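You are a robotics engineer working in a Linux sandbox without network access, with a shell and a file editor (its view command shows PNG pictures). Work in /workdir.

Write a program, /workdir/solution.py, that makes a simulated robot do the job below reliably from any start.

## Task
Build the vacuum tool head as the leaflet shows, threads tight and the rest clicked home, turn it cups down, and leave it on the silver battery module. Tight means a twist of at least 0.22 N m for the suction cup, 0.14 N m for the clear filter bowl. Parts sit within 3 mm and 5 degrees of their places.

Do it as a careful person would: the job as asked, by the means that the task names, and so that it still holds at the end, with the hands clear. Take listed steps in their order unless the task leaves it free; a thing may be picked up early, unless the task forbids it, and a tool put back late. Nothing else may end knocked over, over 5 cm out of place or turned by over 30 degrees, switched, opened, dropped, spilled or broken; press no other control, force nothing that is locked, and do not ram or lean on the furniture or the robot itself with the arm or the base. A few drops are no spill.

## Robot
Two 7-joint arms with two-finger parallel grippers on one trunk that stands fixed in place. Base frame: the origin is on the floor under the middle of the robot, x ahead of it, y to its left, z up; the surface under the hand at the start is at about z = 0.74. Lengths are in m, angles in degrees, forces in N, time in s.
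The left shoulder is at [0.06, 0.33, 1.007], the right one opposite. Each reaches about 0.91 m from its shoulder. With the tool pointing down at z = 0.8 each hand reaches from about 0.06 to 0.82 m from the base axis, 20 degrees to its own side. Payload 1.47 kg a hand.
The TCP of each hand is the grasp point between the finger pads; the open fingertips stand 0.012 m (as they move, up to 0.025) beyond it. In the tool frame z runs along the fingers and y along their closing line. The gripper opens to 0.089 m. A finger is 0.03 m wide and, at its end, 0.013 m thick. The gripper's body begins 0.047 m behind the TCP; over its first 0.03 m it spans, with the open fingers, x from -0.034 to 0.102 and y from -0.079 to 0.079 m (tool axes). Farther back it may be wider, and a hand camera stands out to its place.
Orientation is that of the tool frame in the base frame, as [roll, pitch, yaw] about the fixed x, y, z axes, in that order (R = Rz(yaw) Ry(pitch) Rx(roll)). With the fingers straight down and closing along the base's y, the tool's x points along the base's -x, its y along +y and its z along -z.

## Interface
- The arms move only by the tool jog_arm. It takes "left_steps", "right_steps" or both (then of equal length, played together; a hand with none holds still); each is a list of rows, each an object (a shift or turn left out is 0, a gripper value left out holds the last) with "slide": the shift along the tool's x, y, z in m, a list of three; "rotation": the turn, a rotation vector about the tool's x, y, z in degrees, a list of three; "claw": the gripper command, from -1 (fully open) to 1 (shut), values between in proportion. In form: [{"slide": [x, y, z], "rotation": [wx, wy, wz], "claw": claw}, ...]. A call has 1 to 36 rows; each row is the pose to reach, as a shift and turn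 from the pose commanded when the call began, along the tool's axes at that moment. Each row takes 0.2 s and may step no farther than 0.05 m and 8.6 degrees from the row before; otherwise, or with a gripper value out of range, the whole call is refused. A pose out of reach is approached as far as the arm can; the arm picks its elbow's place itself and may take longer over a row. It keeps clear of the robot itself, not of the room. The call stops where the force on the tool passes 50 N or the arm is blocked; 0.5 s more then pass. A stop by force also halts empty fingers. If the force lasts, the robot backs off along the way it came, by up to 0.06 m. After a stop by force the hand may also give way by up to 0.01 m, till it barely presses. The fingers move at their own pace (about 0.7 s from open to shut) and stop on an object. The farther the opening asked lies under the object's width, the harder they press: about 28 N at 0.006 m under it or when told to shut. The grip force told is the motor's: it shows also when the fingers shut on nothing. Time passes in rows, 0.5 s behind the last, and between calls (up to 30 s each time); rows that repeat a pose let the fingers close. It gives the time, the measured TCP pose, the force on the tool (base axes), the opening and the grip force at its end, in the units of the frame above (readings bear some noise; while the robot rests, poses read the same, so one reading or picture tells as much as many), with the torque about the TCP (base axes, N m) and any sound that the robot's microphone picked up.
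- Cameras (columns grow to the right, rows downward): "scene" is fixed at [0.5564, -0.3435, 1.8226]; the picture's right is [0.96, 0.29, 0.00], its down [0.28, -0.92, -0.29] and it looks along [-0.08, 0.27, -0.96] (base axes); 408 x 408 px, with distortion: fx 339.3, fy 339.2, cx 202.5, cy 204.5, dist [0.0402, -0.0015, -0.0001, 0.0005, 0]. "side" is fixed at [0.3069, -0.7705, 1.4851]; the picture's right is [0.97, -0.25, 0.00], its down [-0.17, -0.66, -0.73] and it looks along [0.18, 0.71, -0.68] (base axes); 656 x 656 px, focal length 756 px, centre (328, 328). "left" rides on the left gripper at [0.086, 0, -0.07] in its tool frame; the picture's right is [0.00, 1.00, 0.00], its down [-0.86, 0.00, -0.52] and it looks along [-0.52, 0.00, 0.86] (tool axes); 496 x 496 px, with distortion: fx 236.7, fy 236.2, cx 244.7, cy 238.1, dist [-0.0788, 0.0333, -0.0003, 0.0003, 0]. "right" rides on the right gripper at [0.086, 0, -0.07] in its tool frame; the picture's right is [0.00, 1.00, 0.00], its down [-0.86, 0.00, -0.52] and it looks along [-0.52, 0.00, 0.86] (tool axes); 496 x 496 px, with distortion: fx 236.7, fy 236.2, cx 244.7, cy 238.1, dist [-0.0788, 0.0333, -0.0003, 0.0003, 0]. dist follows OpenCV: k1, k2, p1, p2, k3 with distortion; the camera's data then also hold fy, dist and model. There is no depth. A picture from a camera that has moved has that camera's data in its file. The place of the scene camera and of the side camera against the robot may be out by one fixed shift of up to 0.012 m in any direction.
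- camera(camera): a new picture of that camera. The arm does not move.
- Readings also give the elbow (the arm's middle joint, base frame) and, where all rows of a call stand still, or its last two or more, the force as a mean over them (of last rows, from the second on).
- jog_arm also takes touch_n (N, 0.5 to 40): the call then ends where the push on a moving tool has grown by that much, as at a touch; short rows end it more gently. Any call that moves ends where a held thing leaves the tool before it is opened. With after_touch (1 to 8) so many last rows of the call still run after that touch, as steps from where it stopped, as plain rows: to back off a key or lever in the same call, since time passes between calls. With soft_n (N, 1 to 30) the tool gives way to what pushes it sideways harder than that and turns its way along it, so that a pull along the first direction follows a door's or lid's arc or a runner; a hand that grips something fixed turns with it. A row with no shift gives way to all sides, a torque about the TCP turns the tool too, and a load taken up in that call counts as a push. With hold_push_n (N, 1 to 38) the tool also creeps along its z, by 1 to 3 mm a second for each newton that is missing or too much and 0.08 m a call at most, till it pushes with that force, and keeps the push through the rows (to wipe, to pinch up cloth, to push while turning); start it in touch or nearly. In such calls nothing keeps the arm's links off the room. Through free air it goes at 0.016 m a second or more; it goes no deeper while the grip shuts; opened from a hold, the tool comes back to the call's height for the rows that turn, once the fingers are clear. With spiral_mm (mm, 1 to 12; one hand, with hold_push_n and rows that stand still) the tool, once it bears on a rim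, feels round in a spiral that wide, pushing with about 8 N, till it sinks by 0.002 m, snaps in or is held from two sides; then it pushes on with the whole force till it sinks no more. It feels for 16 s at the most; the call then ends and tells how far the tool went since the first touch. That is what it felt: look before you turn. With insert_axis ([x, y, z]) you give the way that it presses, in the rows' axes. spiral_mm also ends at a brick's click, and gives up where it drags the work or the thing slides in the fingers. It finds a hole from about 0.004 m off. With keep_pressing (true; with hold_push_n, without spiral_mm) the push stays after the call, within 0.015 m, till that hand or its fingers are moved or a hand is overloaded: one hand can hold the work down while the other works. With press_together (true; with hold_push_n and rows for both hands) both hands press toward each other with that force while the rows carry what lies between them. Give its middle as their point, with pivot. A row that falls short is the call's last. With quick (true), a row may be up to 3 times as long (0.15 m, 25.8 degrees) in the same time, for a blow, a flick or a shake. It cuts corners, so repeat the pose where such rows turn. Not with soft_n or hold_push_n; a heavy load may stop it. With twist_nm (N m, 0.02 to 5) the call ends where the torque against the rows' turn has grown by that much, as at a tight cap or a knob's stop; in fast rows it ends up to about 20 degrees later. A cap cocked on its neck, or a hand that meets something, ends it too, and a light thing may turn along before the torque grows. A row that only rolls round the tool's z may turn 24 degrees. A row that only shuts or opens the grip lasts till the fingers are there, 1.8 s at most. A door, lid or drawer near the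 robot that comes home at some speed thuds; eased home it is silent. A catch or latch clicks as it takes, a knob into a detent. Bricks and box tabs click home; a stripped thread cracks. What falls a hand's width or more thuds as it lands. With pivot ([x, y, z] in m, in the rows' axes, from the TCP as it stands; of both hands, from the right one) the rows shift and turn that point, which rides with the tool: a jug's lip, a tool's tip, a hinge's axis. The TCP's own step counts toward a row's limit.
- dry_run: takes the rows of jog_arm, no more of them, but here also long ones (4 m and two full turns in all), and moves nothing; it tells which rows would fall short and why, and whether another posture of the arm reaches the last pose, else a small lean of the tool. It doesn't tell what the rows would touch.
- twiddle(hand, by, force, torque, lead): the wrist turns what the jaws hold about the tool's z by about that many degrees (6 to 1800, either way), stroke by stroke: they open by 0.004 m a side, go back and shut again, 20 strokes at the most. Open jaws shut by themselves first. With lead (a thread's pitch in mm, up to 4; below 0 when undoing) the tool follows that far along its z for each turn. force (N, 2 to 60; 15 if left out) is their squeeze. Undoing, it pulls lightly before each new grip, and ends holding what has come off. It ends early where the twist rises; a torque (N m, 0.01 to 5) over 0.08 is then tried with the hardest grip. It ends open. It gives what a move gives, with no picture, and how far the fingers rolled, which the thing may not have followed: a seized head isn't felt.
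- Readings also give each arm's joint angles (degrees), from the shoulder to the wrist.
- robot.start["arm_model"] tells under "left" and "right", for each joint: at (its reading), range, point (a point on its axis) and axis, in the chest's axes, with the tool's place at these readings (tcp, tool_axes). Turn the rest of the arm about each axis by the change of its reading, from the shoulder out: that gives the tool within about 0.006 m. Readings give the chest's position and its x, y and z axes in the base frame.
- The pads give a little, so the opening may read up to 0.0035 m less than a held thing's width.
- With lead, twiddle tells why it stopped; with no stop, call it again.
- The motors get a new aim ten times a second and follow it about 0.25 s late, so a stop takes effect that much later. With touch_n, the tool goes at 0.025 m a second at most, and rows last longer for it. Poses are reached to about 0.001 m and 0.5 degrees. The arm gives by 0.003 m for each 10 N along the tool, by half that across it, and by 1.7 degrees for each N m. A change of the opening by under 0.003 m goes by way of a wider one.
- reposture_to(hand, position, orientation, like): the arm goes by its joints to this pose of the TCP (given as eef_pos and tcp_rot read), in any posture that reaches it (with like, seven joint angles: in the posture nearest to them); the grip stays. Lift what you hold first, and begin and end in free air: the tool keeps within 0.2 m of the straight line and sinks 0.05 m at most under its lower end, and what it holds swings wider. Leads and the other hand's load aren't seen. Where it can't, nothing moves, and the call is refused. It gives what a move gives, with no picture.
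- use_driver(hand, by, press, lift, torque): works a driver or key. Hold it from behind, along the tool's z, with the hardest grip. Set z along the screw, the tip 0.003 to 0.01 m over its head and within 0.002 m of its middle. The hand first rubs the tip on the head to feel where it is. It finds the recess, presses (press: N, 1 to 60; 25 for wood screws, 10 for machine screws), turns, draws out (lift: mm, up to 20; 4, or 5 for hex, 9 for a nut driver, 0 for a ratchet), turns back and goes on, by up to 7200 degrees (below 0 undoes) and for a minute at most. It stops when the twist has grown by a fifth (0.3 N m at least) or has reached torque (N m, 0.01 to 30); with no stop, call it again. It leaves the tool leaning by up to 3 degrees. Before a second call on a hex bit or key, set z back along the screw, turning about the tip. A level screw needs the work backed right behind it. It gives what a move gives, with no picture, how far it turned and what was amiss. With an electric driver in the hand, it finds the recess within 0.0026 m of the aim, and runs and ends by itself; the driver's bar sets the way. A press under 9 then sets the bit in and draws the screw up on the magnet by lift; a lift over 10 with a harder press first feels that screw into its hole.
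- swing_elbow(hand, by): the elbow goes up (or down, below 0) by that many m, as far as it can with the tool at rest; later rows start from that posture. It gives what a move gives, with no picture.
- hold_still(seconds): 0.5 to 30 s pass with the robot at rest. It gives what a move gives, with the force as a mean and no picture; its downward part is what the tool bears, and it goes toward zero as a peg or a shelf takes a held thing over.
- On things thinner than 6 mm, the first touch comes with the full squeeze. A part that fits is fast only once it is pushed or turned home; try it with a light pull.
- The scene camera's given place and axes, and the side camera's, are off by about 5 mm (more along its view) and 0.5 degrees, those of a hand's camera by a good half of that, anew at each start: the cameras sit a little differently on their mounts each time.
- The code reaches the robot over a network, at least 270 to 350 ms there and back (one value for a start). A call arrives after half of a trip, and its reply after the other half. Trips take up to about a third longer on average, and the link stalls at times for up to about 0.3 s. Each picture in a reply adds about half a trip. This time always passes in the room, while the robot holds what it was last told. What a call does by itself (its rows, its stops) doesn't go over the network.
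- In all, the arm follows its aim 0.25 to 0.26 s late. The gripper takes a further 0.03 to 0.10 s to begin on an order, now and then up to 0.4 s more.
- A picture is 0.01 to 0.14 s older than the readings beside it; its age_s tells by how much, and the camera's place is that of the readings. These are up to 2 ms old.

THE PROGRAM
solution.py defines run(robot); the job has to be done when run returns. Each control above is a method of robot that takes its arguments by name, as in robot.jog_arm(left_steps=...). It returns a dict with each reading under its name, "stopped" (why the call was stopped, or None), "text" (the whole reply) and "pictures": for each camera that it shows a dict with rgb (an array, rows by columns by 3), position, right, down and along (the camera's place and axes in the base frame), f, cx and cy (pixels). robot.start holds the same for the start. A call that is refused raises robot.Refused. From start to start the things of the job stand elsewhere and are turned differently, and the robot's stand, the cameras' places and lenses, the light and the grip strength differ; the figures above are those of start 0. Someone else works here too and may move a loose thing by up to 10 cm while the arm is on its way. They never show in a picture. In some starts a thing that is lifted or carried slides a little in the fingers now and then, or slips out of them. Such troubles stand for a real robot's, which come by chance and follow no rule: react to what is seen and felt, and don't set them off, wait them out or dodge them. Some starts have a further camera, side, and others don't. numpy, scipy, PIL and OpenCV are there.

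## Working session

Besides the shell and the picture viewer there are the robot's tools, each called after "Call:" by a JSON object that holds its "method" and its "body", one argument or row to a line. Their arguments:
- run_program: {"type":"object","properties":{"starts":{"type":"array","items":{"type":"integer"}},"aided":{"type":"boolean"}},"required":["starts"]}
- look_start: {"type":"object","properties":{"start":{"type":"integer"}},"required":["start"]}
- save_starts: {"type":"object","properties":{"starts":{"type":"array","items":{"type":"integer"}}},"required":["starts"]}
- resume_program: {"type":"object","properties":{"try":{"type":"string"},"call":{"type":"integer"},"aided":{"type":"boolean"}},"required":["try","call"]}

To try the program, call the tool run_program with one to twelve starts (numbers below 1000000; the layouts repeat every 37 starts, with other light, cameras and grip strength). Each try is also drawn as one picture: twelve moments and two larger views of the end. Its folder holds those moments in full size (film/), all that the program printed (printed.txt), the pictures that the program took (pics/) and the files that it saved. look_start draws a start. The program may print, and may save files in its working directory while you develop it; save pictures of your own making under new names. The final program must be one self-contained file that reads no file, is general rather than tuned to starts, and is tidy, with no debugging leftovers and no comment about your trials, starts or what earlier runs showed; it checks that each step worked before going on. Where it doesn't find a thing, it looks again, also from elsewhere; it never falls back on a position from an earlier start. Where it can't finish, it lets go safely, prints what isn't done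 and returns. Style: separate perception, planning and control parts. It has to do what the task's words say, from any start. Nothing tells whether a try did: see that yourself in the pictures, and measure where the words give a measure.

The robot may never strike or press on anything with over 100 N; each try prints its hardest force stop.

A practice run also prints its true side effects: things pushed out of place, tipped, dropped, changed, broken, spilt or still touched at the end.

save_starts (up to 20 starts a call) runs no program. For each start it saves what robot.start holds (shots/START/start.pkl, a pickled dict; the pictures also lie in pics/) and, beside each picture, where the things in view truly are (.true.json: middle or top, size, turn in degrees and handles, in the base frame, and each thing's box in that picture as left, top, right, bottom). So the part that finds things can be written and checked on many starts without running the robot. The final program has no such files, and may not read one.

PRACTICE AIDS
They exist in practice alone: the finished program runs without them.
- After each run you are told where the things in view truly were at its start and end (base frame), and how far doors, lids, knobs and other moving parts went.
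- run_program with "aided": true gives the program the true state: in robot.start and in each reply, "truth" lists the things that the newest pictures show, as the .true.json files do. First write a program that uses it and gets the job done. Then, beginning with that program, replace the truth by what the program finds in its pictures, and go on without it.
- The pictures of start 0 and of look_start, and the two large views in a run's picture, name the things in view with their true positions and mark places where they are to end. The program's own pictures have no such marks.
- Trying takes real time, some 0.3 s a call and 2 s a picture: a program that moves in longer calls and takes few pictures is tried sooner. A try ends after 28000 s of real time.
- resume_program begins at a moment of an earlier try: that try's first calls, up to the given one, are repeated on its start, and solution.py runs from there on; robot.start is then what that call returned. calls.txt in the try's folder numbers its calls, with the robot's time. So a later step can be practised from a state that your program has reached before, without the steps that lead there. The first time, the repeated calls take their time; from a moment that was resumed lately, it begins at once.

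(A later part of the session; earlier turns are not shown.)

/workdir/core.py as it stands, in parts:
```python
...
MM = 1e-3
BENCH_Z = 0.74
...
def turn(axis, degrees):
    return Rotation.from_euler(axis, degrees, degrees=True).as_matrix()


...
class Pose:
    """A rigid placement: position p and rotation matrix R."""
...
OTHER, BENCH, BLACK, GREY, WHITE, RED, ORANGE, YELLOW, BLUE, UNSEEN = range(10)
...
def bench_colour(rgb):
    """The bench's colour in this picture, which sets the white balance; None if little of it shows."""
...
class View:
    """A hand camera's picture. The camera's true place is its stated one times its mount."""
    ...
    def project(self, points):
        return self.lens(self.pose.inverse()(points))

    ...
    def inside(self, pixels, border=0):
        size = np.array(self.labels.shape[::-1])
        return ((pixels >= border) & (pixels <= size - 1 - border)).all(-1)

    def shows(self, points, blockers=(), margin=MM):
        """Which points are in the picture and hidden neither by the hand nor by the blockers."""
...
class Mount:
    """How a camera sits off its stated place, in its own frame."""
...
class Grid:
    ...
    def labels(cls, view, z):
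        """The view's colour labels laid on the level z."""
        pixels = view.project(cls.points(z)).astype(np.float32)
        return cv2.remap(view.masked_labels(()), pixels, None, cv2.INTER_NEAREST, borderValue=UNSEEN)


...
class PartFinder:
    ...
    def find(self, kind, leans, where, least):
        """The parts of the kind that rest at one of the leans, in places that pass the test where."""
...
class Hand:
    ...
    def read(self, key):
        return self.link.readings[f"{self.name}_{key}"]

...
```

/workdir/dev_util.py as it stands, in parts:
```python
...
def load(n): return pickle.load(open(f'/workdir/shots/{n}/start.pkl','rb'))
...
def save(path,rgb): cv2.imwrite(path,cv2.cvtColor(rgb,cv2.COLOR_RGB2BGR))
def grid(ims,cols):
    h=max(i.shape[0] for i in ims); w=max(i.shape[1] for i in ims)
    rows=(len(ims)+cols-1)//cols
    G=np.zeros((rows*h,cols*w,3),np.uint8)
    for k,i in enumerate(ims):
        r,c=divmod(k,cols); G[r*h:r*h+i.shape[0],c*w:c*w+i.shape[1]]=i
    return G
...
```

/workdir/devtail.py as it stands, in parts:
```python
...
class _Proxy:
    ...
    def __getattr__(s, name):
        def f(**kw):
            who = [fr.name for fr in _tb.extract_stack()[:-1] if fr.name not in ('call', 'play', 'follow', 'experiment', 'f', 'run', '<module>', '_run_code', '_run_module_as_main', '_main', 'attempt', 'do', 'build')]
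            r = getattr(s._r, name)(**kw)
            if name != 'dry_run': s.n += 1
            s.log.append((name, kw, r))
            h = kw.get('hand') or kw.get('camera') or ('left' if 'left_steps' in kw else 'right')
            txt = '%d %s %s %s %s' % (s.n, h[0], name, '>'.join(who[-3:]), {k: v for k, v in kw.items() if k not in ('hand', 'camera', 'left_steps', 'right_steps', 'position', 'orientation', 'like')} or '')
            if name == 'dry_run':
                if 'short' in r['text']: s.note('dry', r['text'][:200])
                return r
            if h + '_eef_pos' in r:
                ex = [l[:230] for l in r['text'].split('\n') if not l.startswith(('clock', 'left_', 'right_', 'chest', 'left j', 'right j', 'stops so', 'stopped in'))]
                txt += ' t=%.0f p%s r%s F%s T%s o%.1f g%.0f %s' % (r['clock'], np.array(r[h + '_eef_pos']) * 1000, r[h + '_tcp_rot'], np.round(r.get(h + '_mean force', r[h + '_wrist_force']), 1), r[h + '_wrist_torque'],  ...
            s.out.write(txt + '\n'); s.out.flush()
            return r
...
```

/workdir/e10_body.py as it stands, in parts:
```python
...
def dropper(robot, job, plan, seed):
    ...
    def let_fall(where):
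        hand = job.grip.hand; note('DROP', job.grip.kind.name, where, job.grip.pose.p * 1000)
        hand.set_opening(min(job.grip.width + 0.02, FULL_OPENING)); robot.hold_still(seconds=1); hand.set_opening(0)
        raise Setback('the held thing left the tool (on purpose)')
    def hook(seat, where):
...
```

```bash
cd /workdir && cat > t_j.py <<'EOF'
"""t_j.py RUN START hand first last : joint history"""
import pickle, sys, numpy as np
run, s, h = sys.argv[1:4]; a, b = int(sys.argv[4]), int(sys.argv[5])
log=[x for x in pickle.load(open(f'runs/{int(run):03d}_start{s}/log.pkl','rb')) if x[0]!='dry_run']
names={int(l.split()[0]):l.split()[3] for l in open(f'runs/{int(run):03d}_start{s}/trace.txt') if l[0].isdigit()}
last=None; thr=float(sys.argv[6]) if len(sys.argv)>6 else 25
for i in range(a,min(b,len(log))):
    r=log[i][2]
    if h+'_joint angles' not in r: continue
    q=np.array(r[h+'_joint angles'])
    sh=[l[l.find('(row'):][:90] for l in r['text'].split('\n') if 'short' in l]
    if last is None or np.abs(q-last)[:6].max()>thr or sh:
        print(i,names.get(i,'')[-28:],np.round(q).astype(int).tolist(),np.round(np.array(r[h+'_eef_pos'])*1000).astype(int).tolist(),np.round(r[h+'_tcp_rot']).astype(int).tolist(),*sh); last=q
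EOF
python3 - <<'EOF'
import pickle
r=pickle.load(open('shots/0/start.pkl','rb'))
for h in ('left','right'):
    m=r['arm_model'][h]
    for k,v in m.items(): print(h,k,v)
EOF
python3 t_j.py 22 6 left 0 720 35 | cut -c1-220 | tail -50
```

```text
left at [69.66, -26.88, -28.06, 112.6, -12.29, 91.46, -136.09]
left range [[-175.0, 175.0], [-116.0, 118.0], [-175.0, 175.0], [-3.0, 181.0], [-175.0, 175.0], [-95.0, 178.0], [-175.0, 175.0]]
left point [[0.06, 0.33, 0.0], [0.06, 0.33, 0.0], [0.014, 0.4542, 0.2613], [0.0515, 0.424, 0.2823], [0.3082, 0.1998, 0.3667], [0.3082, 0.1998, 0.3667], [0.3629, 0.1471, 0.2697]]
left axis [[0.0, 0.0, -1.0], [0.9377, 0.3475, 0.0], [0.1571, -0.4239, -0.892], [0.6816, 0.7002, -0.2127], [-0.7202, 0.6933, -0.0255], [0.6935, 0.7204, 0.0001], [0.0, 0.0, 1.0]]
left slides [False, False, False, False, False, False, False]
left tcp [0.363, 0.1471, 0.1199]
left tool_axes [[-1.0, 0.0001, 0.0], [0.0001, 1.0, 0.0], [0.0, 0.0, -1.0]]
right at [57.9, -21.72, -19.35, 106.21, -7.07, 94.37, -140.69]
right range [[-175.0, 175.0], [-116.0, 118.0], [-175.0, 175.0], [-3.0, 181.0], [-175.0, 175.0], [-95.0, 178.0], [-175.0, 175.0]]
right point [[0.06, -0.33, 0.0], [0.06, -0.33, 0.0], [0.0024, -0.4219, 0.2722], [0.0416, -0.3921, 0.2905], [0.3074, -0.1869, 0.3933], [0.3074, -0.1869, 0.3933], [0.3662, -0.1388, 0.2963]]
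right axis [[0.0, 0.0, 1.0], [-0.8472, 0.5313, 0.0], [-0.1967, -0.3136, 0.929], [-0.6357, 0.7621, 0.1227], [0.7717, 0.6315, 0.0761], [-0.6333, 0.7739, -0.0001], [0.0, -0.0001, -1.0]]
right slides [False, False, False, False, False, False, False]
right tcp [0.3662, -0.1388, 0.1465]
right tool_axes [[-1.0, 0.0002, 0.0], [0.0002, 1.0, -0.0001], [0.0, -0.0001, -1.0]]
8 survey>wide_views>travel [-12, -33, 11, 141, 9, 47, -6] [469, 330, 1050] [-180, -24, 0]
10 survey>wide_views>travel [-11, 6, 18, 105, -3, 44, 2] [661, 260, 1050] [180, -25, -7]
20 views_around>park>travel [-11, -35, -14, 134, -8, 80, 9] [330, 480, 1050] [180, 0, 30]
31 fetch>take>travel [15, 46, 8, 64, -8, 57, 6] [742, 79, 916] [180, -14, -18]
49 push_on>lower_into>travel [12, 21, 9, 100, -3, 60, 2] [586, 134, 910] [180, 0, -20]
59 fetch>take>travel [-7, -9, -8, 137, -2, 52, 2] [446, 438, 909] [-180, 0, 16]
65 art_thread>lower_into>travel [15, 20, 7, 101, -3, 59, 152] [584, 134, 910] [180, 0, 130]
84 ighten_alone>screw_down>roll [-27, 45, 57, 103, -45, 57, -122] [587, 134, 809] [-180, 0, -170]
87 screw_down>wind_back>roll [18, 29, 3, 106, -2, 45, 152] [586, 134, 803] [-180, 0, 130]
92 ighten_alone>screw_down>roll [-24, 43, 53, 103, -41, 55, -124] [586, 133, 807] [-180, 0, -171]
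95 screw_down>wind_back>roll [23, 29, -3, 106, 2, 45, 149] [586, 135, 802] [-180, 0, 130]
100 ighten_alone>screw_down>roll [-21, 41, 49, 104, -38, 53, -126] [585, 132, 805] [-180, 0, -170]
103 screw_down>wind_back>roll [28, 30, -8, 106, 6, 45, 146] [586, 133, 800] [-180, 0, 130]
126 fetch>take>travel [15, 47, 17, 59, -13, 75, 6] [675, 50, 910] [-180, 0, -25]
132 push_on>lower_into>travel [6, 17, 23, 106, -8, 58, -15] [541, 90, 910] [180, 0, -46]
157 fetch>take>travel [17, 46, 19, 67, -16, 55, 8] [697, -18, 911] [180, -15, -28]
174 push_on>lower_into>travel [1, 12, 23, 113, -6, 56, -16] [535, 136, 910] [-180, 0, -42]
183 fetch>take>travel [1, 41, 12, 74, -10, 51, 5] [762, 221, 910] [180, -15, -9]
211 fetch>take>travel [-3, 1, 6, 125, 0, 54, 0] [515, 304, 911] [180, 0, -3]
228 fetch>take>travel [-12, 42, -1, 66, 0, 72, 0] [705, 468, 909] [-180, 0, 12]
245 fetch>take>travel [-8, -20, -6, 147, -2, 53, 2] [394, 416, 910] [180, 0, 14]
255 lower_into>feel_to>move [16, 16, 15, 123, -7, 42, 6] [483, 83, 821] [-180, 0, -30]
260 fetch>take>travel [-5, 42, -1, 70, 1, 52, 0] [776, 396, 910] [180, -15, 5]
267 set_down>travel>move [4, 28, 3, 108, -3, 29, 2] [671, 251, 830] [-180, -15, -8]
271 fetch>take>travel [5, 32, 4, 83, -2, 65, 1] [674, 250, 909] [180, 0, -8]
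286 fetch>take>travel [-3, -14, 0, 142, 0, 52, 0] [435, 345, 910] [180, 0, 2]
292 art_thread>lower_into>travel [10, 21, 5, 99, -2, 60, 152] [608, 191, 908] [-180, 0, 136]
311 wide_views>park>travel [-36, -34, 5, 134, 3, 80, -2] [330, 480, 1050] [180, 0, 30]
321 look_again>wide_views>travel [-33, -10, 13, 123, 4, 42, -3] [551, 500, 1050] [-180, -25, 19]
328 fetch>take>descend [-25, 30, 18, 111, -14, 41, 10] [597, 403, 778] [-180, 0, 8]
331 art_thread>lower_into>travel [11, 33, 8, 81, -5, 66, 153] [652, 140, 910] [-180, 0, 132]
346 fetch>take>travel [-35, 7, 24, 119, -3, 55, 2] [532, 429, 910] [180, 0, 12]
358 fit_part>start_thread>roll [-27, 24, 60, 121, -27, 50, 19] [484, 88, 849] [180, 0, -30]
387 choose>park>travel [-135, 59, 135, 130, -38, 98, 42] [331, 481, 1051] [-180, 0, 30]
388 choose>park>reposture [-29, -34, 0, 134, 0, 80, 1] [330, 480, 1050] [-180, 0, 30]
394 tighten_held>close_on>travel [-13, 25, 33, 98, -15, 62, 160] [610, 188, 912] [-180, 0, 136]
452 choose>park>travel [-30, -33, 1, 133, 1, 80, 0] [330, 479, 1051] [180, 0, 30]
458 tighten_held>close_on>travel [-4, 36, 31, 81, -20, 68, 161] [653, 139, 910] [180, 0, 132]
511 tighten_held>close_on>travel [-23, 12, 34, 127, -79, 10, 81] [612, 183, 910] [-180, -41, -3]
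512 tighten_held>close_on>travel [-61, 44, 68, 113, -160, -12, 103] [599, 199, 910] [180, -55, -44]
584 tighten_held>close_on>travel [-25, 27, 28, 102, -146, -30, 107] [601, 197, 910] [-180, -40, -45]
656 lift_by_bowl>close_on>travel [22, 67, -15, 22, -165, -89, 148] [588, 131, 909] [-180, -2, -49] (row 6: the arm is stretched; short by 0.004 m and 3.0 degrees)
659 ift_by_bowl>close_on>descend [35, 73, -53, 42, -129, -80, 133] [588, 126, 806] [180, 0, -49]
661 deliver>lift_by_bowl>carry [30, 73, -60, 26, -125, -92, 139] [587, 126, 880] [-180, 0, -49] (row 6: joint 6 at its end (1 is at the shoulder); short by 0.006 m and 0.0 degrees)
662 deliver>hand_over>carry [75, 56, -85, 74, -123, -95, 176] [435, 38, 989] [180, 0, -5] (row 15: joint 6, 7 at its end (1 is at the shoulder); short by 0.008 m and 2.0 degrees)
663 deliver>hand_over>carry [76, 56, -86, 76, -124, -94, 176] [433, 38, 989] [180, 0, -4] (row 1: joint 6, 7 at its end (1 is at the shoulder); short by 0.009 m and 2.0 degrees)
664 deliver>hand_over>carry [77, 57, -88, 77, -122, -95, 176] [431, 38, 990] [180, 0, -4] (row 1: joint 6, 7 at its end (1 is at the shoulder); short by 0.008 m and 2.0 degrees)
665 deliver>hand_over>carry [78, 57, -88, 77, -122, -95, 176] [429, 37, 990] [180, 0, -4] (row 1: joint 6, 7 at its end (1 is at the shoulder); short by 0.008 m and 2.0 degrees)
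666 deliver>hand_over>carry [78, 57, -88, 78, -122, -94, 176] [428, 37, 991] [179, 0, -3] (row 1: joint 6, 7 at its end (1 is at the shoulder); short by 0.007 m and 2.0 degrees)
667 leave>stand_head>carry [28, 54, -11, 32, -171, -94, 168] [538, 100, 991] [180, 0, -35] (row 10: joint 5, 6 at its end (1 is at the shoulder); short by 0.013 m and 3.0 degrees)
```

```bash
cd /workdir && cat > t_n.py <<'EOF'
"""t_n.py RUN START first last [width]: notes and stops of a trace between line numbers"""
import sys
run, s, a, b = sys.argv[1], sys.argv[2], int(sys.argv[3]), int(sys.argv[4]); w=int(sys.argv[5]) if len(sys.argv)>5 else 200
L=open(f'runs/{int(run):03d}_start{s}/trace.txt').read().split('\n'); n=0
for i,l in enumerate(L,1):
    if l[:1].isdigit(): n=l.split()[0]
    if a<=i<=b and (l.startswith('   #') or 'left the tool' in l or 'short' in l): print(i,f'c{n}',l.strip()[:w].replace('np.float64','').replace('np.int64',''))
EOF
python3 t_n.py 22 9 145 205; echo; python3 t_n.py 22 9 300 425; echo;  python3 t_n.py 22 9 530 580
```

```text
146 c106 # frame [ 3.35  0.18 -0.  ] 0.89 730
147 c106 # sits clear filter bowl [-0.13  0.45 27.71] [27] 0.76 281
148 c106 # TAKE yellow ejector right [779.65  -1.43 740.  ] yaw 35 z [ 0.35  0.24 -0.91] cost 0.97
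152 c109 # seen [-0.07  0.51] 1.00
156 c112 # SET DOWN [ 675. -100.  740.] yaw 20 z [ 0.39  0.15 -0.91] cost 0.62
158 c114 114 r jog_arm set_down>travel>move {'touch_n': 6} t=303 p[ 669.2 -102.9  879.7] r[-179.8, -24.8, 20.4] F[0.2 0.1 0.4] T[0.01, -0.03, 0.01] o0.0 g18 heard: thud stopped in row 4 (right hand): the held 
159 c114 # SETBACK the right hand did not get there: stopped in row 4 (right hand): the held thing left the tool; the commanded pose is now the measured one
160 c114 # frame [0.555, -0.1, 0.778] y72.0 t0 [0.74, 0.816] spacer [0.779, -0.057, 0.75] y-78.0 t90 [0.737, 0.762] ejector [0.746, -0.037, 0.749] y-157.0 t90 [0.74, 0.758]
176 c129 # find frame 0.88 (array([ 555.54, -100.76,  740.  ]), 71.86605858052519, (0.9999999999999998))
177 c129 # found suction cup [ 746.1 -227.5  758. ] 1.00 [0. 0. 1.]
178 c129 # found suction cup [632.12 249.42 758.  ] 1.00 [0. 0. 1.]
179 c129 # found suction cup [675.04  63.69 758.  ] 1.00 [0. 0. 1.]
180 c129 # found suction cup [724.68 201.03 758.  ] 0.99 [0. 0. 1.]
181 c129 # found orange tipped sensor [658.66  -3.37 758.  ] 0.92 [0. 0. 1.]
182 c129 # found black silencer [828.6   70.92 752.01] 0.92 [0. 0. 1.]
183 c129 # found orange tipped sensor [ 689.02 -194.65  758.  ] 0.87 [0. 0. 1.]
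184 c129 # found red spacer [526.87 150.44 760.01] 0.87 [0. 0. 1.]
185 c129 # found red spacer [499.64  96.71 760.01] 0.77 [0. 0. 1.]
186 c129 # found red spacer [779.64 -57.87 749.8 ] 1.00 [-0.98 -0.21  0.  ]
187 c129 # found yellow ejector [746.87 -38.58 749.5 ] 0.97 [ 0.42 -0.91  0.  ]
188 c129 # found red spacer [438.97  78.8  760.01] 0.66 [0. 0. 1.]
195 c135 # examined red spacer [779.86 -57.81 747.42] [0.98 0.21 0.02] [(0.99, 224)]
198 c137 # TAKE red spacer right [760.32 -62.05 747.03] yaw 12 z [ 0.33  0.07 -0.94] cost 1.67
203 c141 # seen [0.06 0.51] 0.92

302 c220 # TAKE yellow ejector right [739.5  -22.2  747.59] yaw 23 z [ 0.32  0.13 -0.94] cost 1.25
307 c224 # seen [0.32 0.14] 0.99
310 c227 227 r jog_arm take>rise>move  t=633 p[742.6 -40.3 845.6] r[179.8, -20.4, 23.9] F[-0.4  0.2  0.1] T[-0.03, 0.0, -0.02] o0.1 g18  stopped in row 7 (right hand): the held thing left the tool; the comma
311 c227 # SETBACK the right hand was stopped on its way up: stopped in row 7 (right hand): the held thing left the tool; the commanded pose is now the measured one
312 c227 # frame [0.555, -0.1, 0.778] y72.0 t0 [0.74, 0.816] ejector [0.769, 0.009, 0.749] y61.0 t90 [0.736, 0.762]
326 c240 # find frame 0.88 (array([ 555.16, -100.94,  740.  ]), 71.99980302845213, (0.9999999999999998))
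327 c240 # found suction cup [674.37  63.4  758.  ] 1.00 [0. 0. 1.]
328 c240 # found suction cup [ 745.84 -227.55  758.  ] 0.99 [0. 0. 1.]
329 c240 # found suction cup [631.92 249.21 758.  ] 0.99 [0. 0. 1.]
330 c240 # found suction cup [724.38 200.97 758.  ] 0.99 [0. 0. 1.]
331 c240 # found black silencer [828.27  70.83 752.01] 0.97 [0. 0. 1.]
332 c240 # found orange tipped sensor [658.18  -4.24 758.  ] 0.90 [0. 0. 1.]
333 c240 # found orange tipped sensor [ 688.78 -194.75  758.  ] 0.90 [0. 0. 1.]
334 c240 # found red spacer [439.72  78.58 760.01] 0.87 [0. 0. 1.]
335 c240 # found red spacer [478.32 275.01 760.01] 0.84 [0. 0. 1.]
336 c240 # found red spacer [500.28  96.5  760.01] 0.84 [0. 0. 1.]
337 c240 # found red spacer [526.59 150.09 760.01] 0.78 [0. 0. 1.]
338 c240 # found yellow ejector [768.58   7.65 749.5 ] 1.00 [ 0.87 -0.49  0.  ]
345 c246 # examined yellow ejector [768.54   8.16 748.16] [ 0.87 -0.48  0.03] [(1.0, 229)]
346 c246 # TAKE yellow ejector left [753.24  16.64 747.67] yaw -29 z [ 0.3  -0.17 -0.94] cost 1.29
350 c249 # seen [-0.18  0.04] 0.96
354 c252 # SET DOWN [700. 375. 740.] yaw 124 z [-0.19  0.28 -0.94] cost 0.80
358 c255 # down at -1.7
368 c264 # examined yellow ejector [699.5  374.89 748.07] [-0.55  0.83  0.04] [(0.89, 131)]
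369 c264 # TAKE yellow ejector left [709.16 360.32 747.36] yaw -56 z [ 0.47 -0.71 -0.52] cost 2.27
374 c268 # seen [ 0.27 -0.39] 0.94
378 c271 # SET DOWN [700. 375. 740.] yaw 94 z [ 0.04 -0.48 -0.88] cost 0.94
383 c275 # down at -0.7
386 c278 278 l jog_arm stand_up>views_around>travel  t=785 p[695.8 394.  909.8] r[179.8, 21.7, 53.7] F[0.1 0.4 0.6] T[0.05, -0.03, 0.01] o88.5 g0 left hand out of reach, approached as far as the arm can: row 7
387 c278 # SETBACK jog_arm was refused: row 1 steps farther than a row can; nothing moved
388 c278 # frame [0.555, -0.1, 0.778] y72.0 t0 [0.74, 0.816]
403 c292 # find frame 0.87 (array([ 555.52, -100.83,  740.  ]), 72.00643469287495, (0.9999999999999998))
404 c292 # found suction cup [ 746.   -227.36  758.  ] 1.00 [0. 0. 1.]
405 c292 # found suction cup [675.19  63.74 758.  ] 1.00 [0. 0. 1.]
406 c292 # found suction cup [632.1  249.35 758.  ] 1.00 [0. 0. 1.]
407 c292 # found suction cup [724.79 200.89 758.  ] 0.99 [0. 0. 1.]
408 c292 # found orange tipped sensor [658.42  -3.52 758.  ] 0.94 [0. 0. 1.]
409 c292 # found black silencer [828.79  71.09 752.01] 0.94 [0. 0. 1.]
410 c292 # found yellow ejector [700.64 375.61 757.5 ] 0.90 [0. 0. 1.]
411 c292 # found orange tipped sensor [ 689.   -194.57  758.  ] 0.89 [0. 0. 1.]
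412 c292 # found red spacer [526.83 150.45 760.01] 0.84 [0. 0. 1.]
413 c292 # found red spacer [478.12 274.88 760.01] 0.81 [0. 0. 1.]
414 c292 # found red spacer [499.33  96.94 760.01] 0.76 [0. 0. 1.]
415 c292 # found red spacer [439.55  78.58 760.01] 0.69 [0. 0. 1.]
416 c292 # TAKE yellow ejector left [700.64 375.61 740.  ] yaw 4 z [ 0.  0. -1.] cost 0.40
420 c295 # seen [-0.68  0.06] 1.00

533 c374 # seen [1.11 0.09] 0.85
537 c378 378 r jog_arm push_on>lower_into>travel  t=1040 p[501.6  95.7 909.5] r[179.6, 0.1, 44.0] F[ 0.7 -1.4  0.4] T[0.05, 0.06, -0.03] o0.1 g18  stopped in row 1 (right hand): the held thing left the tool; t
538 c378 # SETBACK the right hand did not get there: stopped in row 1 (right hand): the held thing left the tool; the commanded pose is now the measured one
539 c378 # frame [0.556, -0.103, 0.778] y73.0 t0 [0.74, 0.816]
552 c390 # find frame 0.87 (array([ 555.98, -103.5 ,  740.  ]), 72.55462112995473, (0.9999999999999998))
553 c390 # found suction cup [ 745.9  -227.56  758.  ] 1.00 [0. 0. 1.]
554 c390 # found suction cup [674.38  63.54 758.  ] 1.00 [0. 0. 1.]
555 c390 # found suction cup [724.3  200.81 758.  ] 0.99 [0. 0. 1.]
556 c390 # found suction cup [631.89 248.95 758.  ] 0.99 [0. 0. 1.]
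557 c390 # found red spacer [478.33 275.16 760.01] 0.89 [0. 0. 1.]
558 c390 # found red spacer [439.75  78.6  760.01] 0.89 [0. 0. 1.]
559 c390 # found red spacer [501.64  96.82 760.01] 0.85 [0. 0. 1.]
560 c390 # found red spacer [526.72 149.94 760.01] 0.80 [0. 0. 1.]
562 c391 # TAKE red spacer right [439.75  78.6  740.01] yaw 47 z [ 0.  0. -1.] cost 0.65
566 c394 # seen [0.09 0.5 ] 0.87
573 c400 # in hand [ 0.4   0.24 -1.89] tilt -0.3 0.98 103
574 c400 # frame [ 0.37  0.45 -0.02] 0.85 739
579 c404 # rests at 28.9 of 27.0
```

```bash
cd /workdir && for s in 3 8 7 11; do echo == $s; python3 t_n.py 22 $s 1 2000 170 | grep -v 'found suction\|found red\|found orange\|found black\|found yellow\|calibr\|seen \[' | sed -n '1,26p' | grep -v '# frame \[[ -]*[0-9.]*  *[-0-9. ]*\] 0' ; done
```

```text
== 3
36 c27 # found white filter [461.29 358.67 752.01] 0.93 [0. 0. 1.]
37 c27 # found clear filter bowl [743.87  51.05 759.01] 0.93 [0. 0. 1.]
46 c29 # TAKE white filter left [461.29 358.67 740.01] yaw 4 z [ 0.  0. -1.] cost 0.36
55 c36 # DROP white filter way [462.27 332.49 880.75]
59 c39 # SETBACK the held thing left the tool (on purpose)
60 c39 # frame [0.528, 0.001, 0.778] y-97.0 t0 [0.74, 0.816] filter [0.354, 0.317, 0.009] y-79.0 t90 [0.0, 0.017]
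76 c54 # find frame 0.79 (array([527.33,   1.97, 740.  ]), -96.60921587366023, (0.9999999999999998))
84 c54 # found clear filter bowl [743.56  49.85 759.01] 0.89 [0. 0. 1.]
96 c60 # sits white filter [ 0.24 -0.69 27.98] (34, 34, 47) 0.44 366
97 c60 # found white filter [487.12  15.66 776.2 ] 0.52 [0.12 0.99 0.  ]
105 c67 # SETBACK the white filter is not where it was
106 c67 # frame [0.528, 0.001, 0.778] y-97.0 t0 [0.74, 0.816] filter [0.354, 0.317, 0.009] y-79.0 t90 [0.0, 0.017]
119 c79 # find frame 0.84 (array([527.21,   1.61, 740.  ]), -96.76614249215184, (0.9999999999999998))
126 c79 # found clear filter bowl [743.58  51.1  759.01] 0.93 [0. 0. 1.]
139 c85 # sits white filter [ 0.26 -0.63 29.58] (34, 34, 47) 0.45 372
140 c85 # SETBACK no white filter is to be seen
141 c85 # frame [0.528, 0.001, 0.778] y-97.0 t0 [0.74, 0.816] filter [0.354, 0.317, 0.009] y-79.0 t90 [0.0, 0.017]
156 c99 # find frame 0.79 (array([527.35,   2.08, 740.  ]), -96.61062407798754, (0.9999999999999998))
165 c99 # found clear filter bowl [744.3   49.97 759.01] 0.85 [0. 0. 1.]
176 c105 # sits white filter [-0.12 -0.32 34.04] (34, 34, 47) 0.41 396
177 c105 # SETBACK no white filter is to be seen
178 c105 # frame [0.528, 0.001, 0.778] y-97.0 t0 [0.74, 0.816] filter [0.354, 0.317, 0.009] y-79.0 t90 [0.0, 0.017]
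191 c117 # find frame 0.87 (array([527.4 ,   1.75, 740.  ]), -96.75896056846346, (0.9999999999999998))
198 c117 # found clear filter bowl [743.02  50.68 759.01] 0.93 [0. 0. 1.]
211 c123 # sits white filter [ 0.57 -0.49 28.24] (34, 34, 47) 0.54 366
213 c124 # SETBACK no white filter is to be seen
== 8
36 c27 # found clear filter bowl [649.55 238.92 759.01] 0.91 [0. 0. 1.]
39 c27 # found white filter [549.22 220.42 752.01] 0.84 [0. 0. 1.]
47 c30 # TAKE white filter left [549.22 220.42 740.01] yaw -13 z [ 0.  0. -1.] cost 0.46
58 c39 # in hand [-0.24 -0.03 -0.61] tilt 0.8 0.68 79
64 c43 # rests at 45.4 of 34.0
66 c44 # spiral to 33.6 [1.3, -0.8, 6.4]
71 c47 # sits white filter [ 0.09  0.25 34.77] [34] 0.86 162
72 c47 # TAKE clear filter bowl left [649.55 238.92 740.01] yaw -9 z [ 0.  0. -1.] cost 0.28
84 c57 # in hand [ 0.02 -0.06 -1.07] tilt -0.2 0.53 187
87 c58 # DROP clear filter bowl hover [431.46 112.78 832.58]
91 c61 # SETBACK the held thing left the tool (on purpose)
92 c61 # frame [0.451, 0.152, 0.778] y93.0 t0 [0.74, 0.816]
112 c80 # find frame 0.89 (array([451.72, 151.61, 740.  ]), 93.46009284049315, (0.9999999999999999))
132 c87 # sits clear filter bowl [ 0.34  0.01 57.79] (27, 31.6, 57) 0.24 801
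133 c87 # SETBACK no clear filter bowl is to be seen
134 c87 # frame [0.451, 0.152, 0.778] y93.0 t0 [0.74, 0.816]
147 c99 # find frame 0.89 (array([451.85, 151.49, 740.  ]), 93.42876676480441, (0.9999999999999999))
166 c105 # sits clear filter bowl [ 0.01  0.45 30.91] (27, 31.6, 57) 0.23 805
167 c105 # SETBACK no clear filter bowl is to be seen
168 c105 # frame [0.451, 0.152, 0.778] y93.0 t0 [0.74, 0.816]
184 c120 # find frame 0.89 (array([451.64, 151.46, 740.  ]), 93.45797624620933, (0.9999999999999999))
203 c126 # sits clear filter bowl [-0.26 -0.23 30.43] (27, 31.6, 57) 0.21 803
204 c126 # SETBACK no clear filter bowl is to be seen
== 7
35 c27 # found white filter [ 688.62 -120.07  752.01] 0.99 [0. 0. 1.]
36 c27 # found clear filter bowl [629.34 195.79 759.01] 0.98 [0. 0. 1.]
44 c27 # TAKE white filter right [ 688.62 -120.07  740.01] yaw 58 z [ 0.  0. -1.] cost 0.43
49 c30 # found white filter [696.8  -51.52 752.01] 0.86 [0. 0. 1.]
50 c30 # SETBACK the white filter is not where it was
51 c30 # frame [0.434, 0.048, 0.778] y-83.0 t0 [0.74, 0.816]
67 c45 # find frame 0.87 (array([434.21,  47.99, 740.  ]), -82.531753522999, (0.9999999999999999))
72 c45 # found white filter [698.08 -38.58 752.01] 0.94 [0. 0. 1.]
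73 c45 # found clear filter bowl [630.29 195.2  759.01] 0.93 [0. 0. 1.]
82 c45 # TAKE white filter left [698.08 -38.58 740.01] yaw -40 z [ 0.2  -0.17 -0.97] cost 0.75
90 c51 # SET DOWN [625.  25. 740.] yaw -28 z [ 0.23 -0.12 -0.97] cost 0.38
95 c55 # down at 0.1
98 c57 # TAKE white filter left [625.09  24.82 740.  ] yaw -28 z [ 0.  0. -1.] cost 0.17
110 c67 # in hand [ 0.02 -0.35 -0.54] tilt 1.3 0.77 79
113 c68 # DROP white filter hover [428.35  77.58 847.11]
117 c71 # SETBACK the held thing left the tool (on purpose)
118 c71 # frame [0.434, 0.048, 0.778] y-83.0 t0 [0.74, 0.816] filter [0.433, 0.137, 0.776] y-171.0 t90 [0.764, 0.787]
134 c86 # find frame 0.85 (array([434.14,  48.35, 740.  ]), -82.6549352357518, (0.9999999999999999))
140 c86 # found clear filter bowl [630.51 195.86 759.01] 0.98 [0. 0. 1.]
155 c93 # sits white filter [ 0.14  0.32 26.87] (34, 34, 47) 0.51 360
156 c93 # found white filter [462.2  144.37 779.01] 0.45 [0. 0. 1.]
159 c95 # TAKE white filter left [462.2  144.37 767.01] yaw -85 z [ 0.  0. -1.] cost 0.84
164 c98 # SETBACK the white filter is not where it was
165 c98 # frame [0.434, 0.048, 0.778] y-83.0 t0 [0.74, 0.816] filter [0.433, 0.137, 0.776] y-171.0 t90 [0.764, 0.787]
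181 c113 # find frame 0.87 (array([434.24,  47.95, 740.  ]), -82.61339384764945, (0.9999999999999999))
== 11
37 c29 # found clear filter bowl [618.16 161.38 759.01] 0.97 [0. 0. 1.]
40 c29 # found white filter [404.97 151.31 752.01] 0.87 [0. 0. 1.]
46 c29 # TAKE white filter right [404.97 151.31 740.01] yaw 4 z [ 0.  0. -1.] cost 0.37
57 c38 # in hand [-0.62  0.24 -1.75] tilt -1.5 0.78 84
61 c40 # DROP white filter mouth [491.85  65.47 791.36]
65 c43 # SETBACK the held thing left the tool (on purpose)
66 c43 # frame [0.489, 0.037, 0.778] y-93.0 t0 [0.74, 0.816] filter [0.512, 0.099, 0.779] y-17.0 t180 [0.767, 0.791]
82 c58 # find frame 0.78 (array([489.95,  36.82, 740.  ]), -93.6124429049892, (0.9999999999999999))
89 c58 # found clear filter bowl [619.57 161.2  759.01] 0.95 [0. 0. 1.]
102 c64 # sits white filter [ 0.25  0.98 28.11] (34, 34, 47) 0.51 372
103 c64 # found white filter [856.07 308.04 749.2 ] 0.56 [-0.05 -1.    0.  ]
111 c71 # SETBACK the white filter is not where it was
112 c71 # frame [0.489, 0.037, 0.778] y-93.0 t0 [0.74, 0.816] filter [0.512, 0.099, 0.779] y-17.0 t180 [0.767, 0.791]
125 c83 # find frame 0.86 (array([490.21,  36.77, 740.  ]), -93.43176514838797, (0.9999999999999998))
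132 c83 # found clear filter bowl [618.15 161.53 759.01] 0.97 [0. 0. 1.]
145 c89 # sits white filter [ 0.21  0.85 26.67] (34, 34, 47) 0.48 360
146 c89 # SETBACK no white filter is to be seen
147 c89 # frame [0.489, 0.037, 0.778] y-93.0 t0 [0.74, 0.816] filter [0.512, 0.099, 0.779] y-17.0 t180 [0.767, 0.791]
164 c105 # find frame 0.80 (array([489.77,  37.06, 740.  ]), -93.52294936798107, (0.9999999999999997))
171 c105 # found clear filter bowl [618.96 161.34 759.01] 0.96 [0. 0. 1.]
184 c111 # sits white filter [ 0.12  0.49 27.49] (34, 34, 47) 0.40 366
185 c111 # SETBACK no white filter is to be seen
186 c111 # frame [0.489, 0.037, 0.778] y-93.0 t0 [0.74, 0.816] filter [0.512, 0.099, 0.779] y-17.0 t180 [0.767, 0.791]
199 c123 # find frame 0.88 (array([489.99,  36.83, 740.  ]), -93.41869361251649, (0.9999999999999997))
206 c123 # found clear filter bowl [617.95 161.42 759.01] 0.97 [0. 0. 1.]
```

```bash
cd /workdir && cat t_pics.py; grep -n 'camera' runs/022_start11/trace.txt | sed -n '14,26p' | cut -c1-70; grep -n 'camera' runs/022_start7/trace.txt | sed -n '20,32p' | cut -c1-70
```

```text
import pickle,sys
from dev_util import *
# usage: RUN START n1 n2 ... [full]  (call numbers) ; crops around the fingers
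L=[x for x in pickle.load(open('runs/%03d_start%s/log.pkl'%(int(sys.argv[1]),sys.argv[2]),'rb')) if x[0]!='dry_run']
full='full' in sys.argv
ims=[]
for n in [a for a in sys.argv[3:] if a.isdigit()]:
    im=list(L[int(n)][2]['pictures'].values())[0]['rgb']
    im=im.copy() if full else cv2.resize(im[150:350,145:345],None,fx=2,fy=2,interpolation=cv2.INTER_CUBIC)
    im=gam(im,0.8); cv2.putText(im,n,(5,20),0,.7,(255,255,0),2); ims.append(im)
save('v/a.png',grid(ims,min(3 if full else 4,len(ims))))
70:47 r camera look_again>wide_views>look 
72:49 r camera look_again>wide_views>look 
74:51 r camera look_again>wide_views>look 
77:54 l camera look_again>wide_views>look 
79:56 l camera look_again>wide_views>look 
81:58 l camera look_again>wide_views>look 
97:60 l camera look_again>views_around>look 
99:62 l camera look_again>views_around>look 
101:64 l camera look_again>views_around>look 
105:66 l camera stand_up>views_around>look 
108:69 l camera stand_up>views_around>look 
110:71 l camera stand_up>views_around>look 
115:74 r camera look_again>wide_views>look 
101:60 l camera fetch>take>look 
109:67 l camera push_on>lower_into>look 
123:76 r camera look_again>wide_views>look 
125:78 r camera look_again>wide_views>look 
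129:82 l camera look_again>wide_views>look 
131:84 l camera look_again>wide_views>look 
133:86 l camera look_again>wide_views>look 
149:88 l camera look_again>views_around>look 
152:91 l camera look_again>views_around>look 
154:93 l camera look_again>views_around>look 
162:98 l camera fetch>take>look 
169:102 r camera look_again>wide_views>look 
171:104 r camera look_again>wide_views>look 
```

View /workdir/runs/022_start3/film.png

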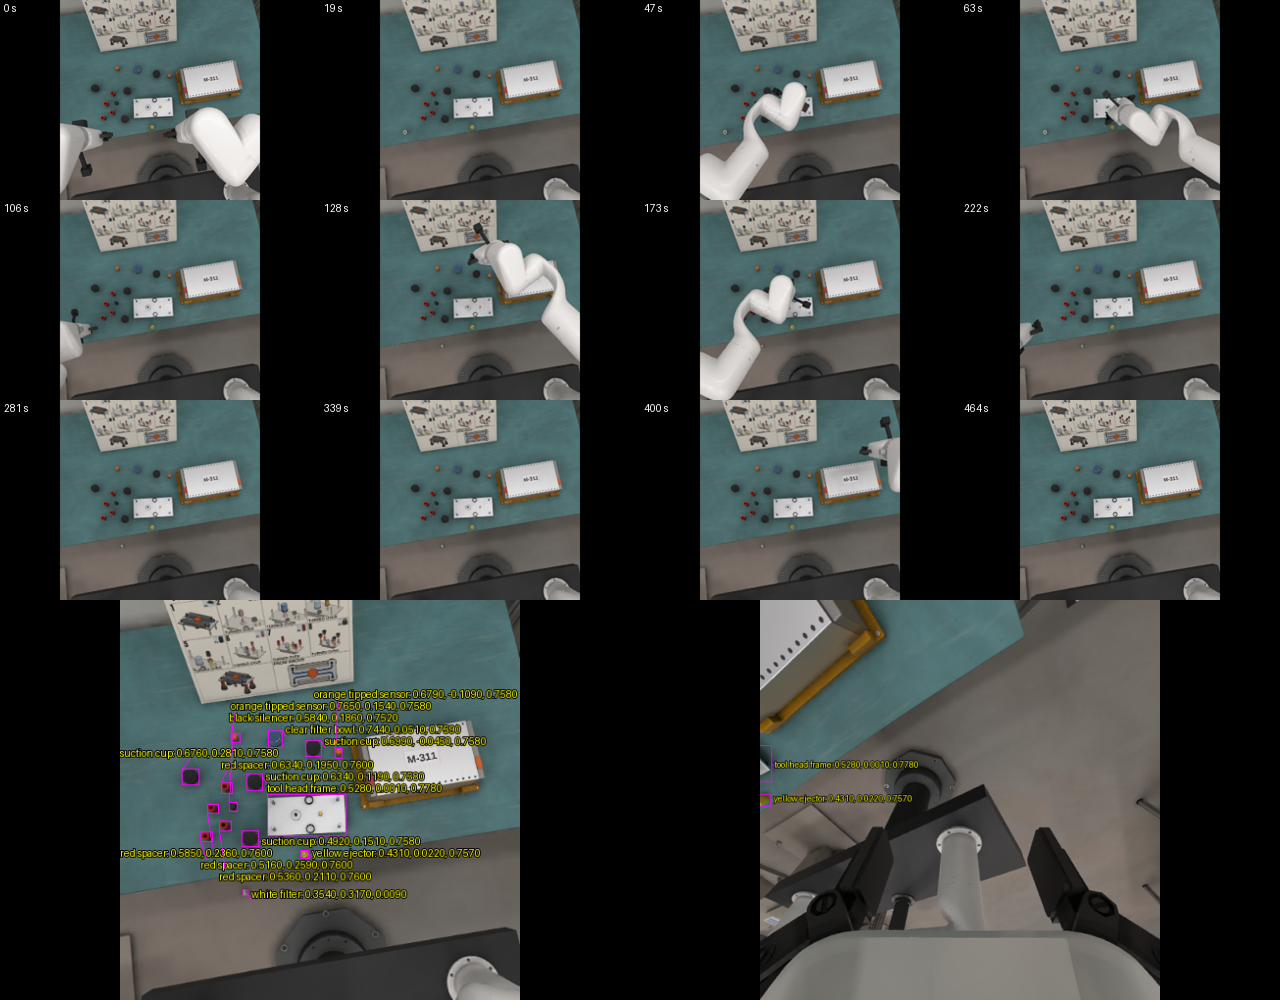

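```bash
cd /workdir && python3 t_n.py 22 5 1 3000 230 | grep 'DROP\|SETBACK\|examined\|# frame \[0\.' | tail -22; grep -n 'stand_up>views_around>look' runs/022_start5/trace.txt | tail -3 | cut -c1-60; python3 - <<'EOF'
import pickle
from dev_util import *
ims=[]
for s,ns in ((11,(60,62,64)),(7,(88,91,93)),(5,None)):
    L=[x for x in pickle.load(open('runs/022_start%d/log.pkl'%s,'rb')) if x[0]!='dry_run']
    ns=ns or [i for i,x in enumerate(L) if x[0]=='camera'][-3:]
    for n in ns:
        im=list(L[n][2]['pictures'].values())[0]['rgb'][90:330,90:400]
        im=cv2.resize(im,None,fx=1.6,fy=1.6,interpolation=cv2.INTER_CUBIC); cv2.putText(im,f'{s}/{n}',(5,20),0,.7,(255,255,0),2); ims.append(im)
save('v/a.png',grid(ims,3))
EOF
```

```text
308 c209 # frame [0.479, -0.045, 0.778] y-90.0 t0 [0.74, 0.816] silencer [0.532, 0.113, 0.749] y-71.0 t90 [0.74, 0.757]
343 c231 # examined black silencer [531.08 112.97 748.35] [-0.94 -0.33  0.02] [(1.0, 185)]
365 c248 # examined black silencer [676.3  401.52 749.12] [-0.99 -0.12 -0.01] [(1.0, 194)]
389 c267 # examined black silencer [674.67 401.59 752.01] [0. 0. 1.] [(1.0, 229)]
469 c322 # DROP red spacer way [ 567.11 -138.27  868.92]
473 c325 # SETBACK the held thing left the tool (on purpose)
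474 c325 # frame [0.483, -0.046, 0.778] y-90.0 t0 [0.74, 0.816] spacer [0.504, -0.071, 0.777] y33.0 t90 [0.763, 0.79]
507 c348 # examined red spacer [503.61 -71.55 775.37] [ 0.55 -0.84 -0.01] [(0.98, 301)]
508 c348 # SETBACK the fingers cannot get at the fallen red spacer
509 c348 # frame [0.483, -0.046, 0.778] y-90.0 t0 [0.74, 0.816] spacer [0.504, -0.071, 0.777] y33.0 t90 [0.763, 0.79]
540 c369 # examined red spacer [503.19 -71.34 775.35] [-0.55  0.84  0.01] [(0.98, 295)]
541 c369 # SETBACK the fingers cannot get at the fallen red spacer
542 c369 # frame [0.483, -0.046, 0.778] y-90.0 t0 [0.74, 0.816] spacer [0.504, -0.071, 0.777] y33.0 t90 [0.763, 0.79]
572 c389 # examined red spacer [503.4  -71.22 775.55] [-0.55  0.84  0.  ] [(0.98, 300)]
573 c389 # SETBACK the fingers cannot get at the fallen red spacer
574 c389 # frame [0.483, -0.046, 0.778] y-90.0 t0 [0.74, 0.816] spacer [0.504, -0.071, 0.777] y33.0 t90 [0.763, 0.79]
606 c411 # examined red spacer [503.31 -71.37 775.31] [-0.55  0.84 -0.  ] [(0.98, 294)]
607 c411 # SETBACK the fingers cannot get at the fallen red spacer
608 c411 # frame [0.483, -0.046, 0.778] y-90.0 t0 [0.74, 0.816] spacer [0.504, -0.071, 0.777] y33.0 t90 [0.763, 0.79]
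638 c431 # examined red spacer [503.42 -71.52 775.78] [ 0.55 -0.84 -0.  ] [(0.97, 297)]
639 c431 # SETBACK the fingers cannot get at the fallen red spacer
640 c431 # frame [0.483, -0.046, 0.778] y-90.0 t0 [0.74, 0.816] spacer [0.504, -0.071, 0.777] y33.0 t90 [0.763, 0.79]
633:427 r camera stand_up>views_around>look 
635:429 r camera stand_up>views_around>look 
637:431 r camera stand_up>views_around>look 
```

View /workdir/v/a.png

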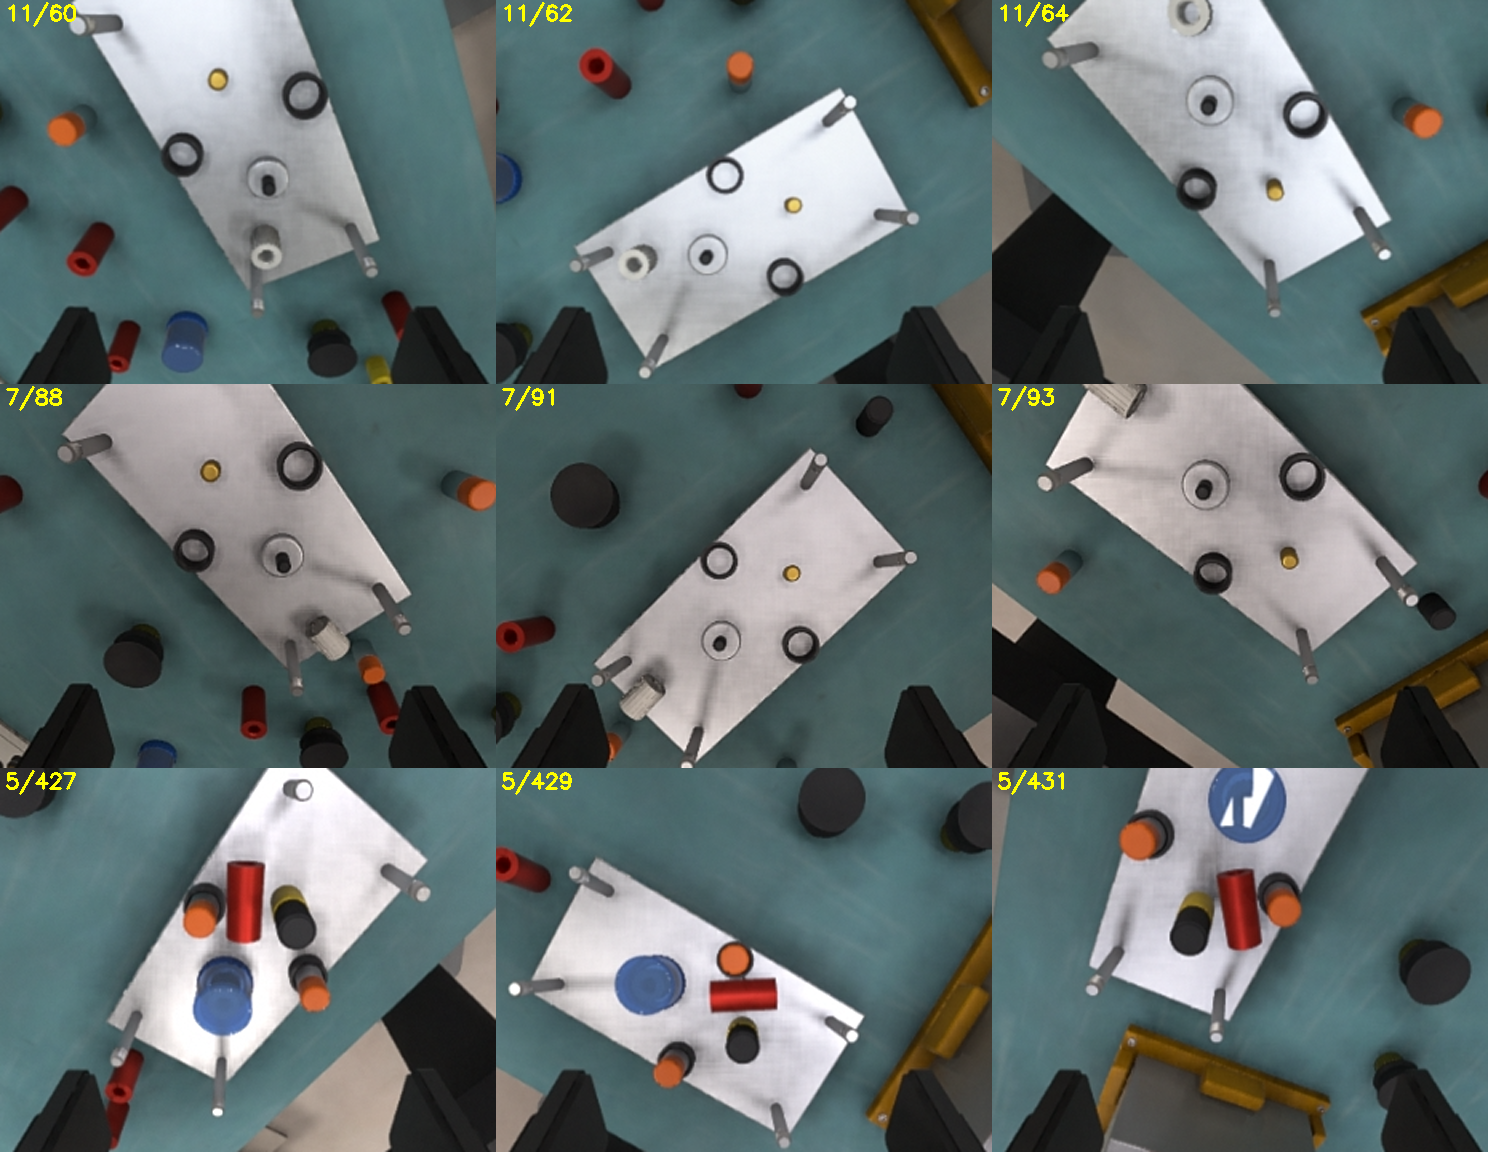

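```bash
cd /workdir
cat > t_chroma.py <<'EOF'
import pickle, sys, numpy as np, cv2, glob
from core import *
for d in sorted(glob.glob('runs/022_start*'))+sorted(glob.glob('runs/021_start*')):
    L=[x for x in pickle.load(open(d+'/log.pkl','rb')) if x[0]!='dry_run']
    T=L[0][2]['truth']; fr=[t for t in T if 'frame' in t['name']][0]; fl=[t for t in T if 'white' in t['name']][0]
    F=Pose((*fr['centre'][:2],BENCH_Z),turn('z',fr['yaw'])); P=[];W=[]
    for x in L[:36]:
        if x[0]!='camera' or x[1]['camera'] not in('left','right'): continue
        pic=list(x[2]['pictures'].values())[0]; bal=bench_colour(pic['rgb'])
        if bal is None: continue
        v=View(pic,Mount(),bal,0.089); im=cv2.GaussianBlur(v.image,(0,0),0.7)+6
        def samp(pts):
            px=np.rint(v.project(pts)).astype(int); ok=v.inside(px,3)&v.shows(pts); px=px[ok]
            c=im[px[:,1],px[:,0]]; return c[np.isin(v.labels[px[:,1],px[:,0]],(WHITE,GREY))]
        c=samp(F(np.array([(x_,y_,27) for x_ in range(-70,71,5) for y_ in range(-25,26,5)])*MM))
        if len(c)>100: P.append(np.percentile(c[:,2]/c[:,1],[5,50]))
        c=samp(np.array(fl['centre'])+np.array([(x_,y_,4) for x_ in range(-7,8,2) for y_ in range(-7,8,2)])*MM)
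        if len(c)>30: W.append(np.percentile(c[:,2]/c[:,1],[50,90]))
    P,W=np.array(P),np.array(W)
    print(d[5:],'plate 5%% %.3f med %.3f..%.3f'%(P[:,0].min(),P[:,1].min(),P[:,1].max()),'filter med %.3f..%.3f 90%% %.3f'%(W[:,0].min(),W[:,0].max(),np.median(W[:,1])))
EOF
export OMP_NUM_THREADS=1 OPENBLAS_NUM_THREADS=1; python3 t_chroma.py
```

```text
022_start10 plate 5% 0.962 med 0.971..1.025 filter med 0.939..0.950 90% 0.959
022_start11 plate 5% 0.955 med 0.962..1.034 filter med 0.938..0.953 90% 0.959
022_start13 plate 5% 0.975 med 0.982..1.027 filter med 0.933..0.957 90% 0.961
022_start17 plate 5% 0.977 med 0.991..1.030 filter med 0.929..0.961 90% 0.965
022_start20 plate 5% 0.960 med 0.981..1.016 filter med 0.949..0.951 90% 0.962
022_start3 plate 5% 0.980 med 0.985..0.999 filter med 0.937..0.945 90% 0.953
022_start33 plate 5% 0.953 med 0.960..1.005 filter med 0.936..0.951 90% 0.956
022_start5 plate 5% 0.949 med 0.955..1.017 filter med 0.939..0.949 90% 0.953
022_start6 plate 5% 0.977 med 0.984..1.021 filter med 0.927..0.952 90% 0.954
022_start7 plate 5% 0.972 med 0.982..1.014 filter med 0.941..0.959 90% 0.956
022_start8 plate 5% 0.915 med 0.916..1.005 filter med 0.930..0.949 90% 0.947
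022_start9 plate 5% 0.975 med 0.985..0.999 filter med 0.935..0.955 90% 0.956
021_start1 plate 5% 0.967 med 0.975..1.016 filter med 0.935..0.961 90% 0.958
021_start12 plate 5% 0.974 med 0.981..0.997 filter med 0.940..0.954 90% 0.954
021_start13 plate 5% 0.943 med 0.982..1.030 filter med 0.932..0.958 90% 0.967
021_start17 plate 5% 0.974 med 0.982..1.037 filter med 0.949..0.967 90% 0.964
021_start3 plate 5% 0.979 med 0.986..0.999 filter med 0.936..0.951 90% 0.951
021_start33 plate 5% 0.954 med 0.960..1.005 filter med 0.943..0.955 90% 0.957
021_start4 plate 5% 0.948 med 0.957..1.024 filter med 0.941..0.958 90% 0.951
021_start7 plate 5% 0.973 med 0.981..1.015 filter med 0.937..0.961 90% 0.960
021_start8 plate 5% 0.926 med 0.943..0.993 filter med 0.930..0.946 90% 0.946
```

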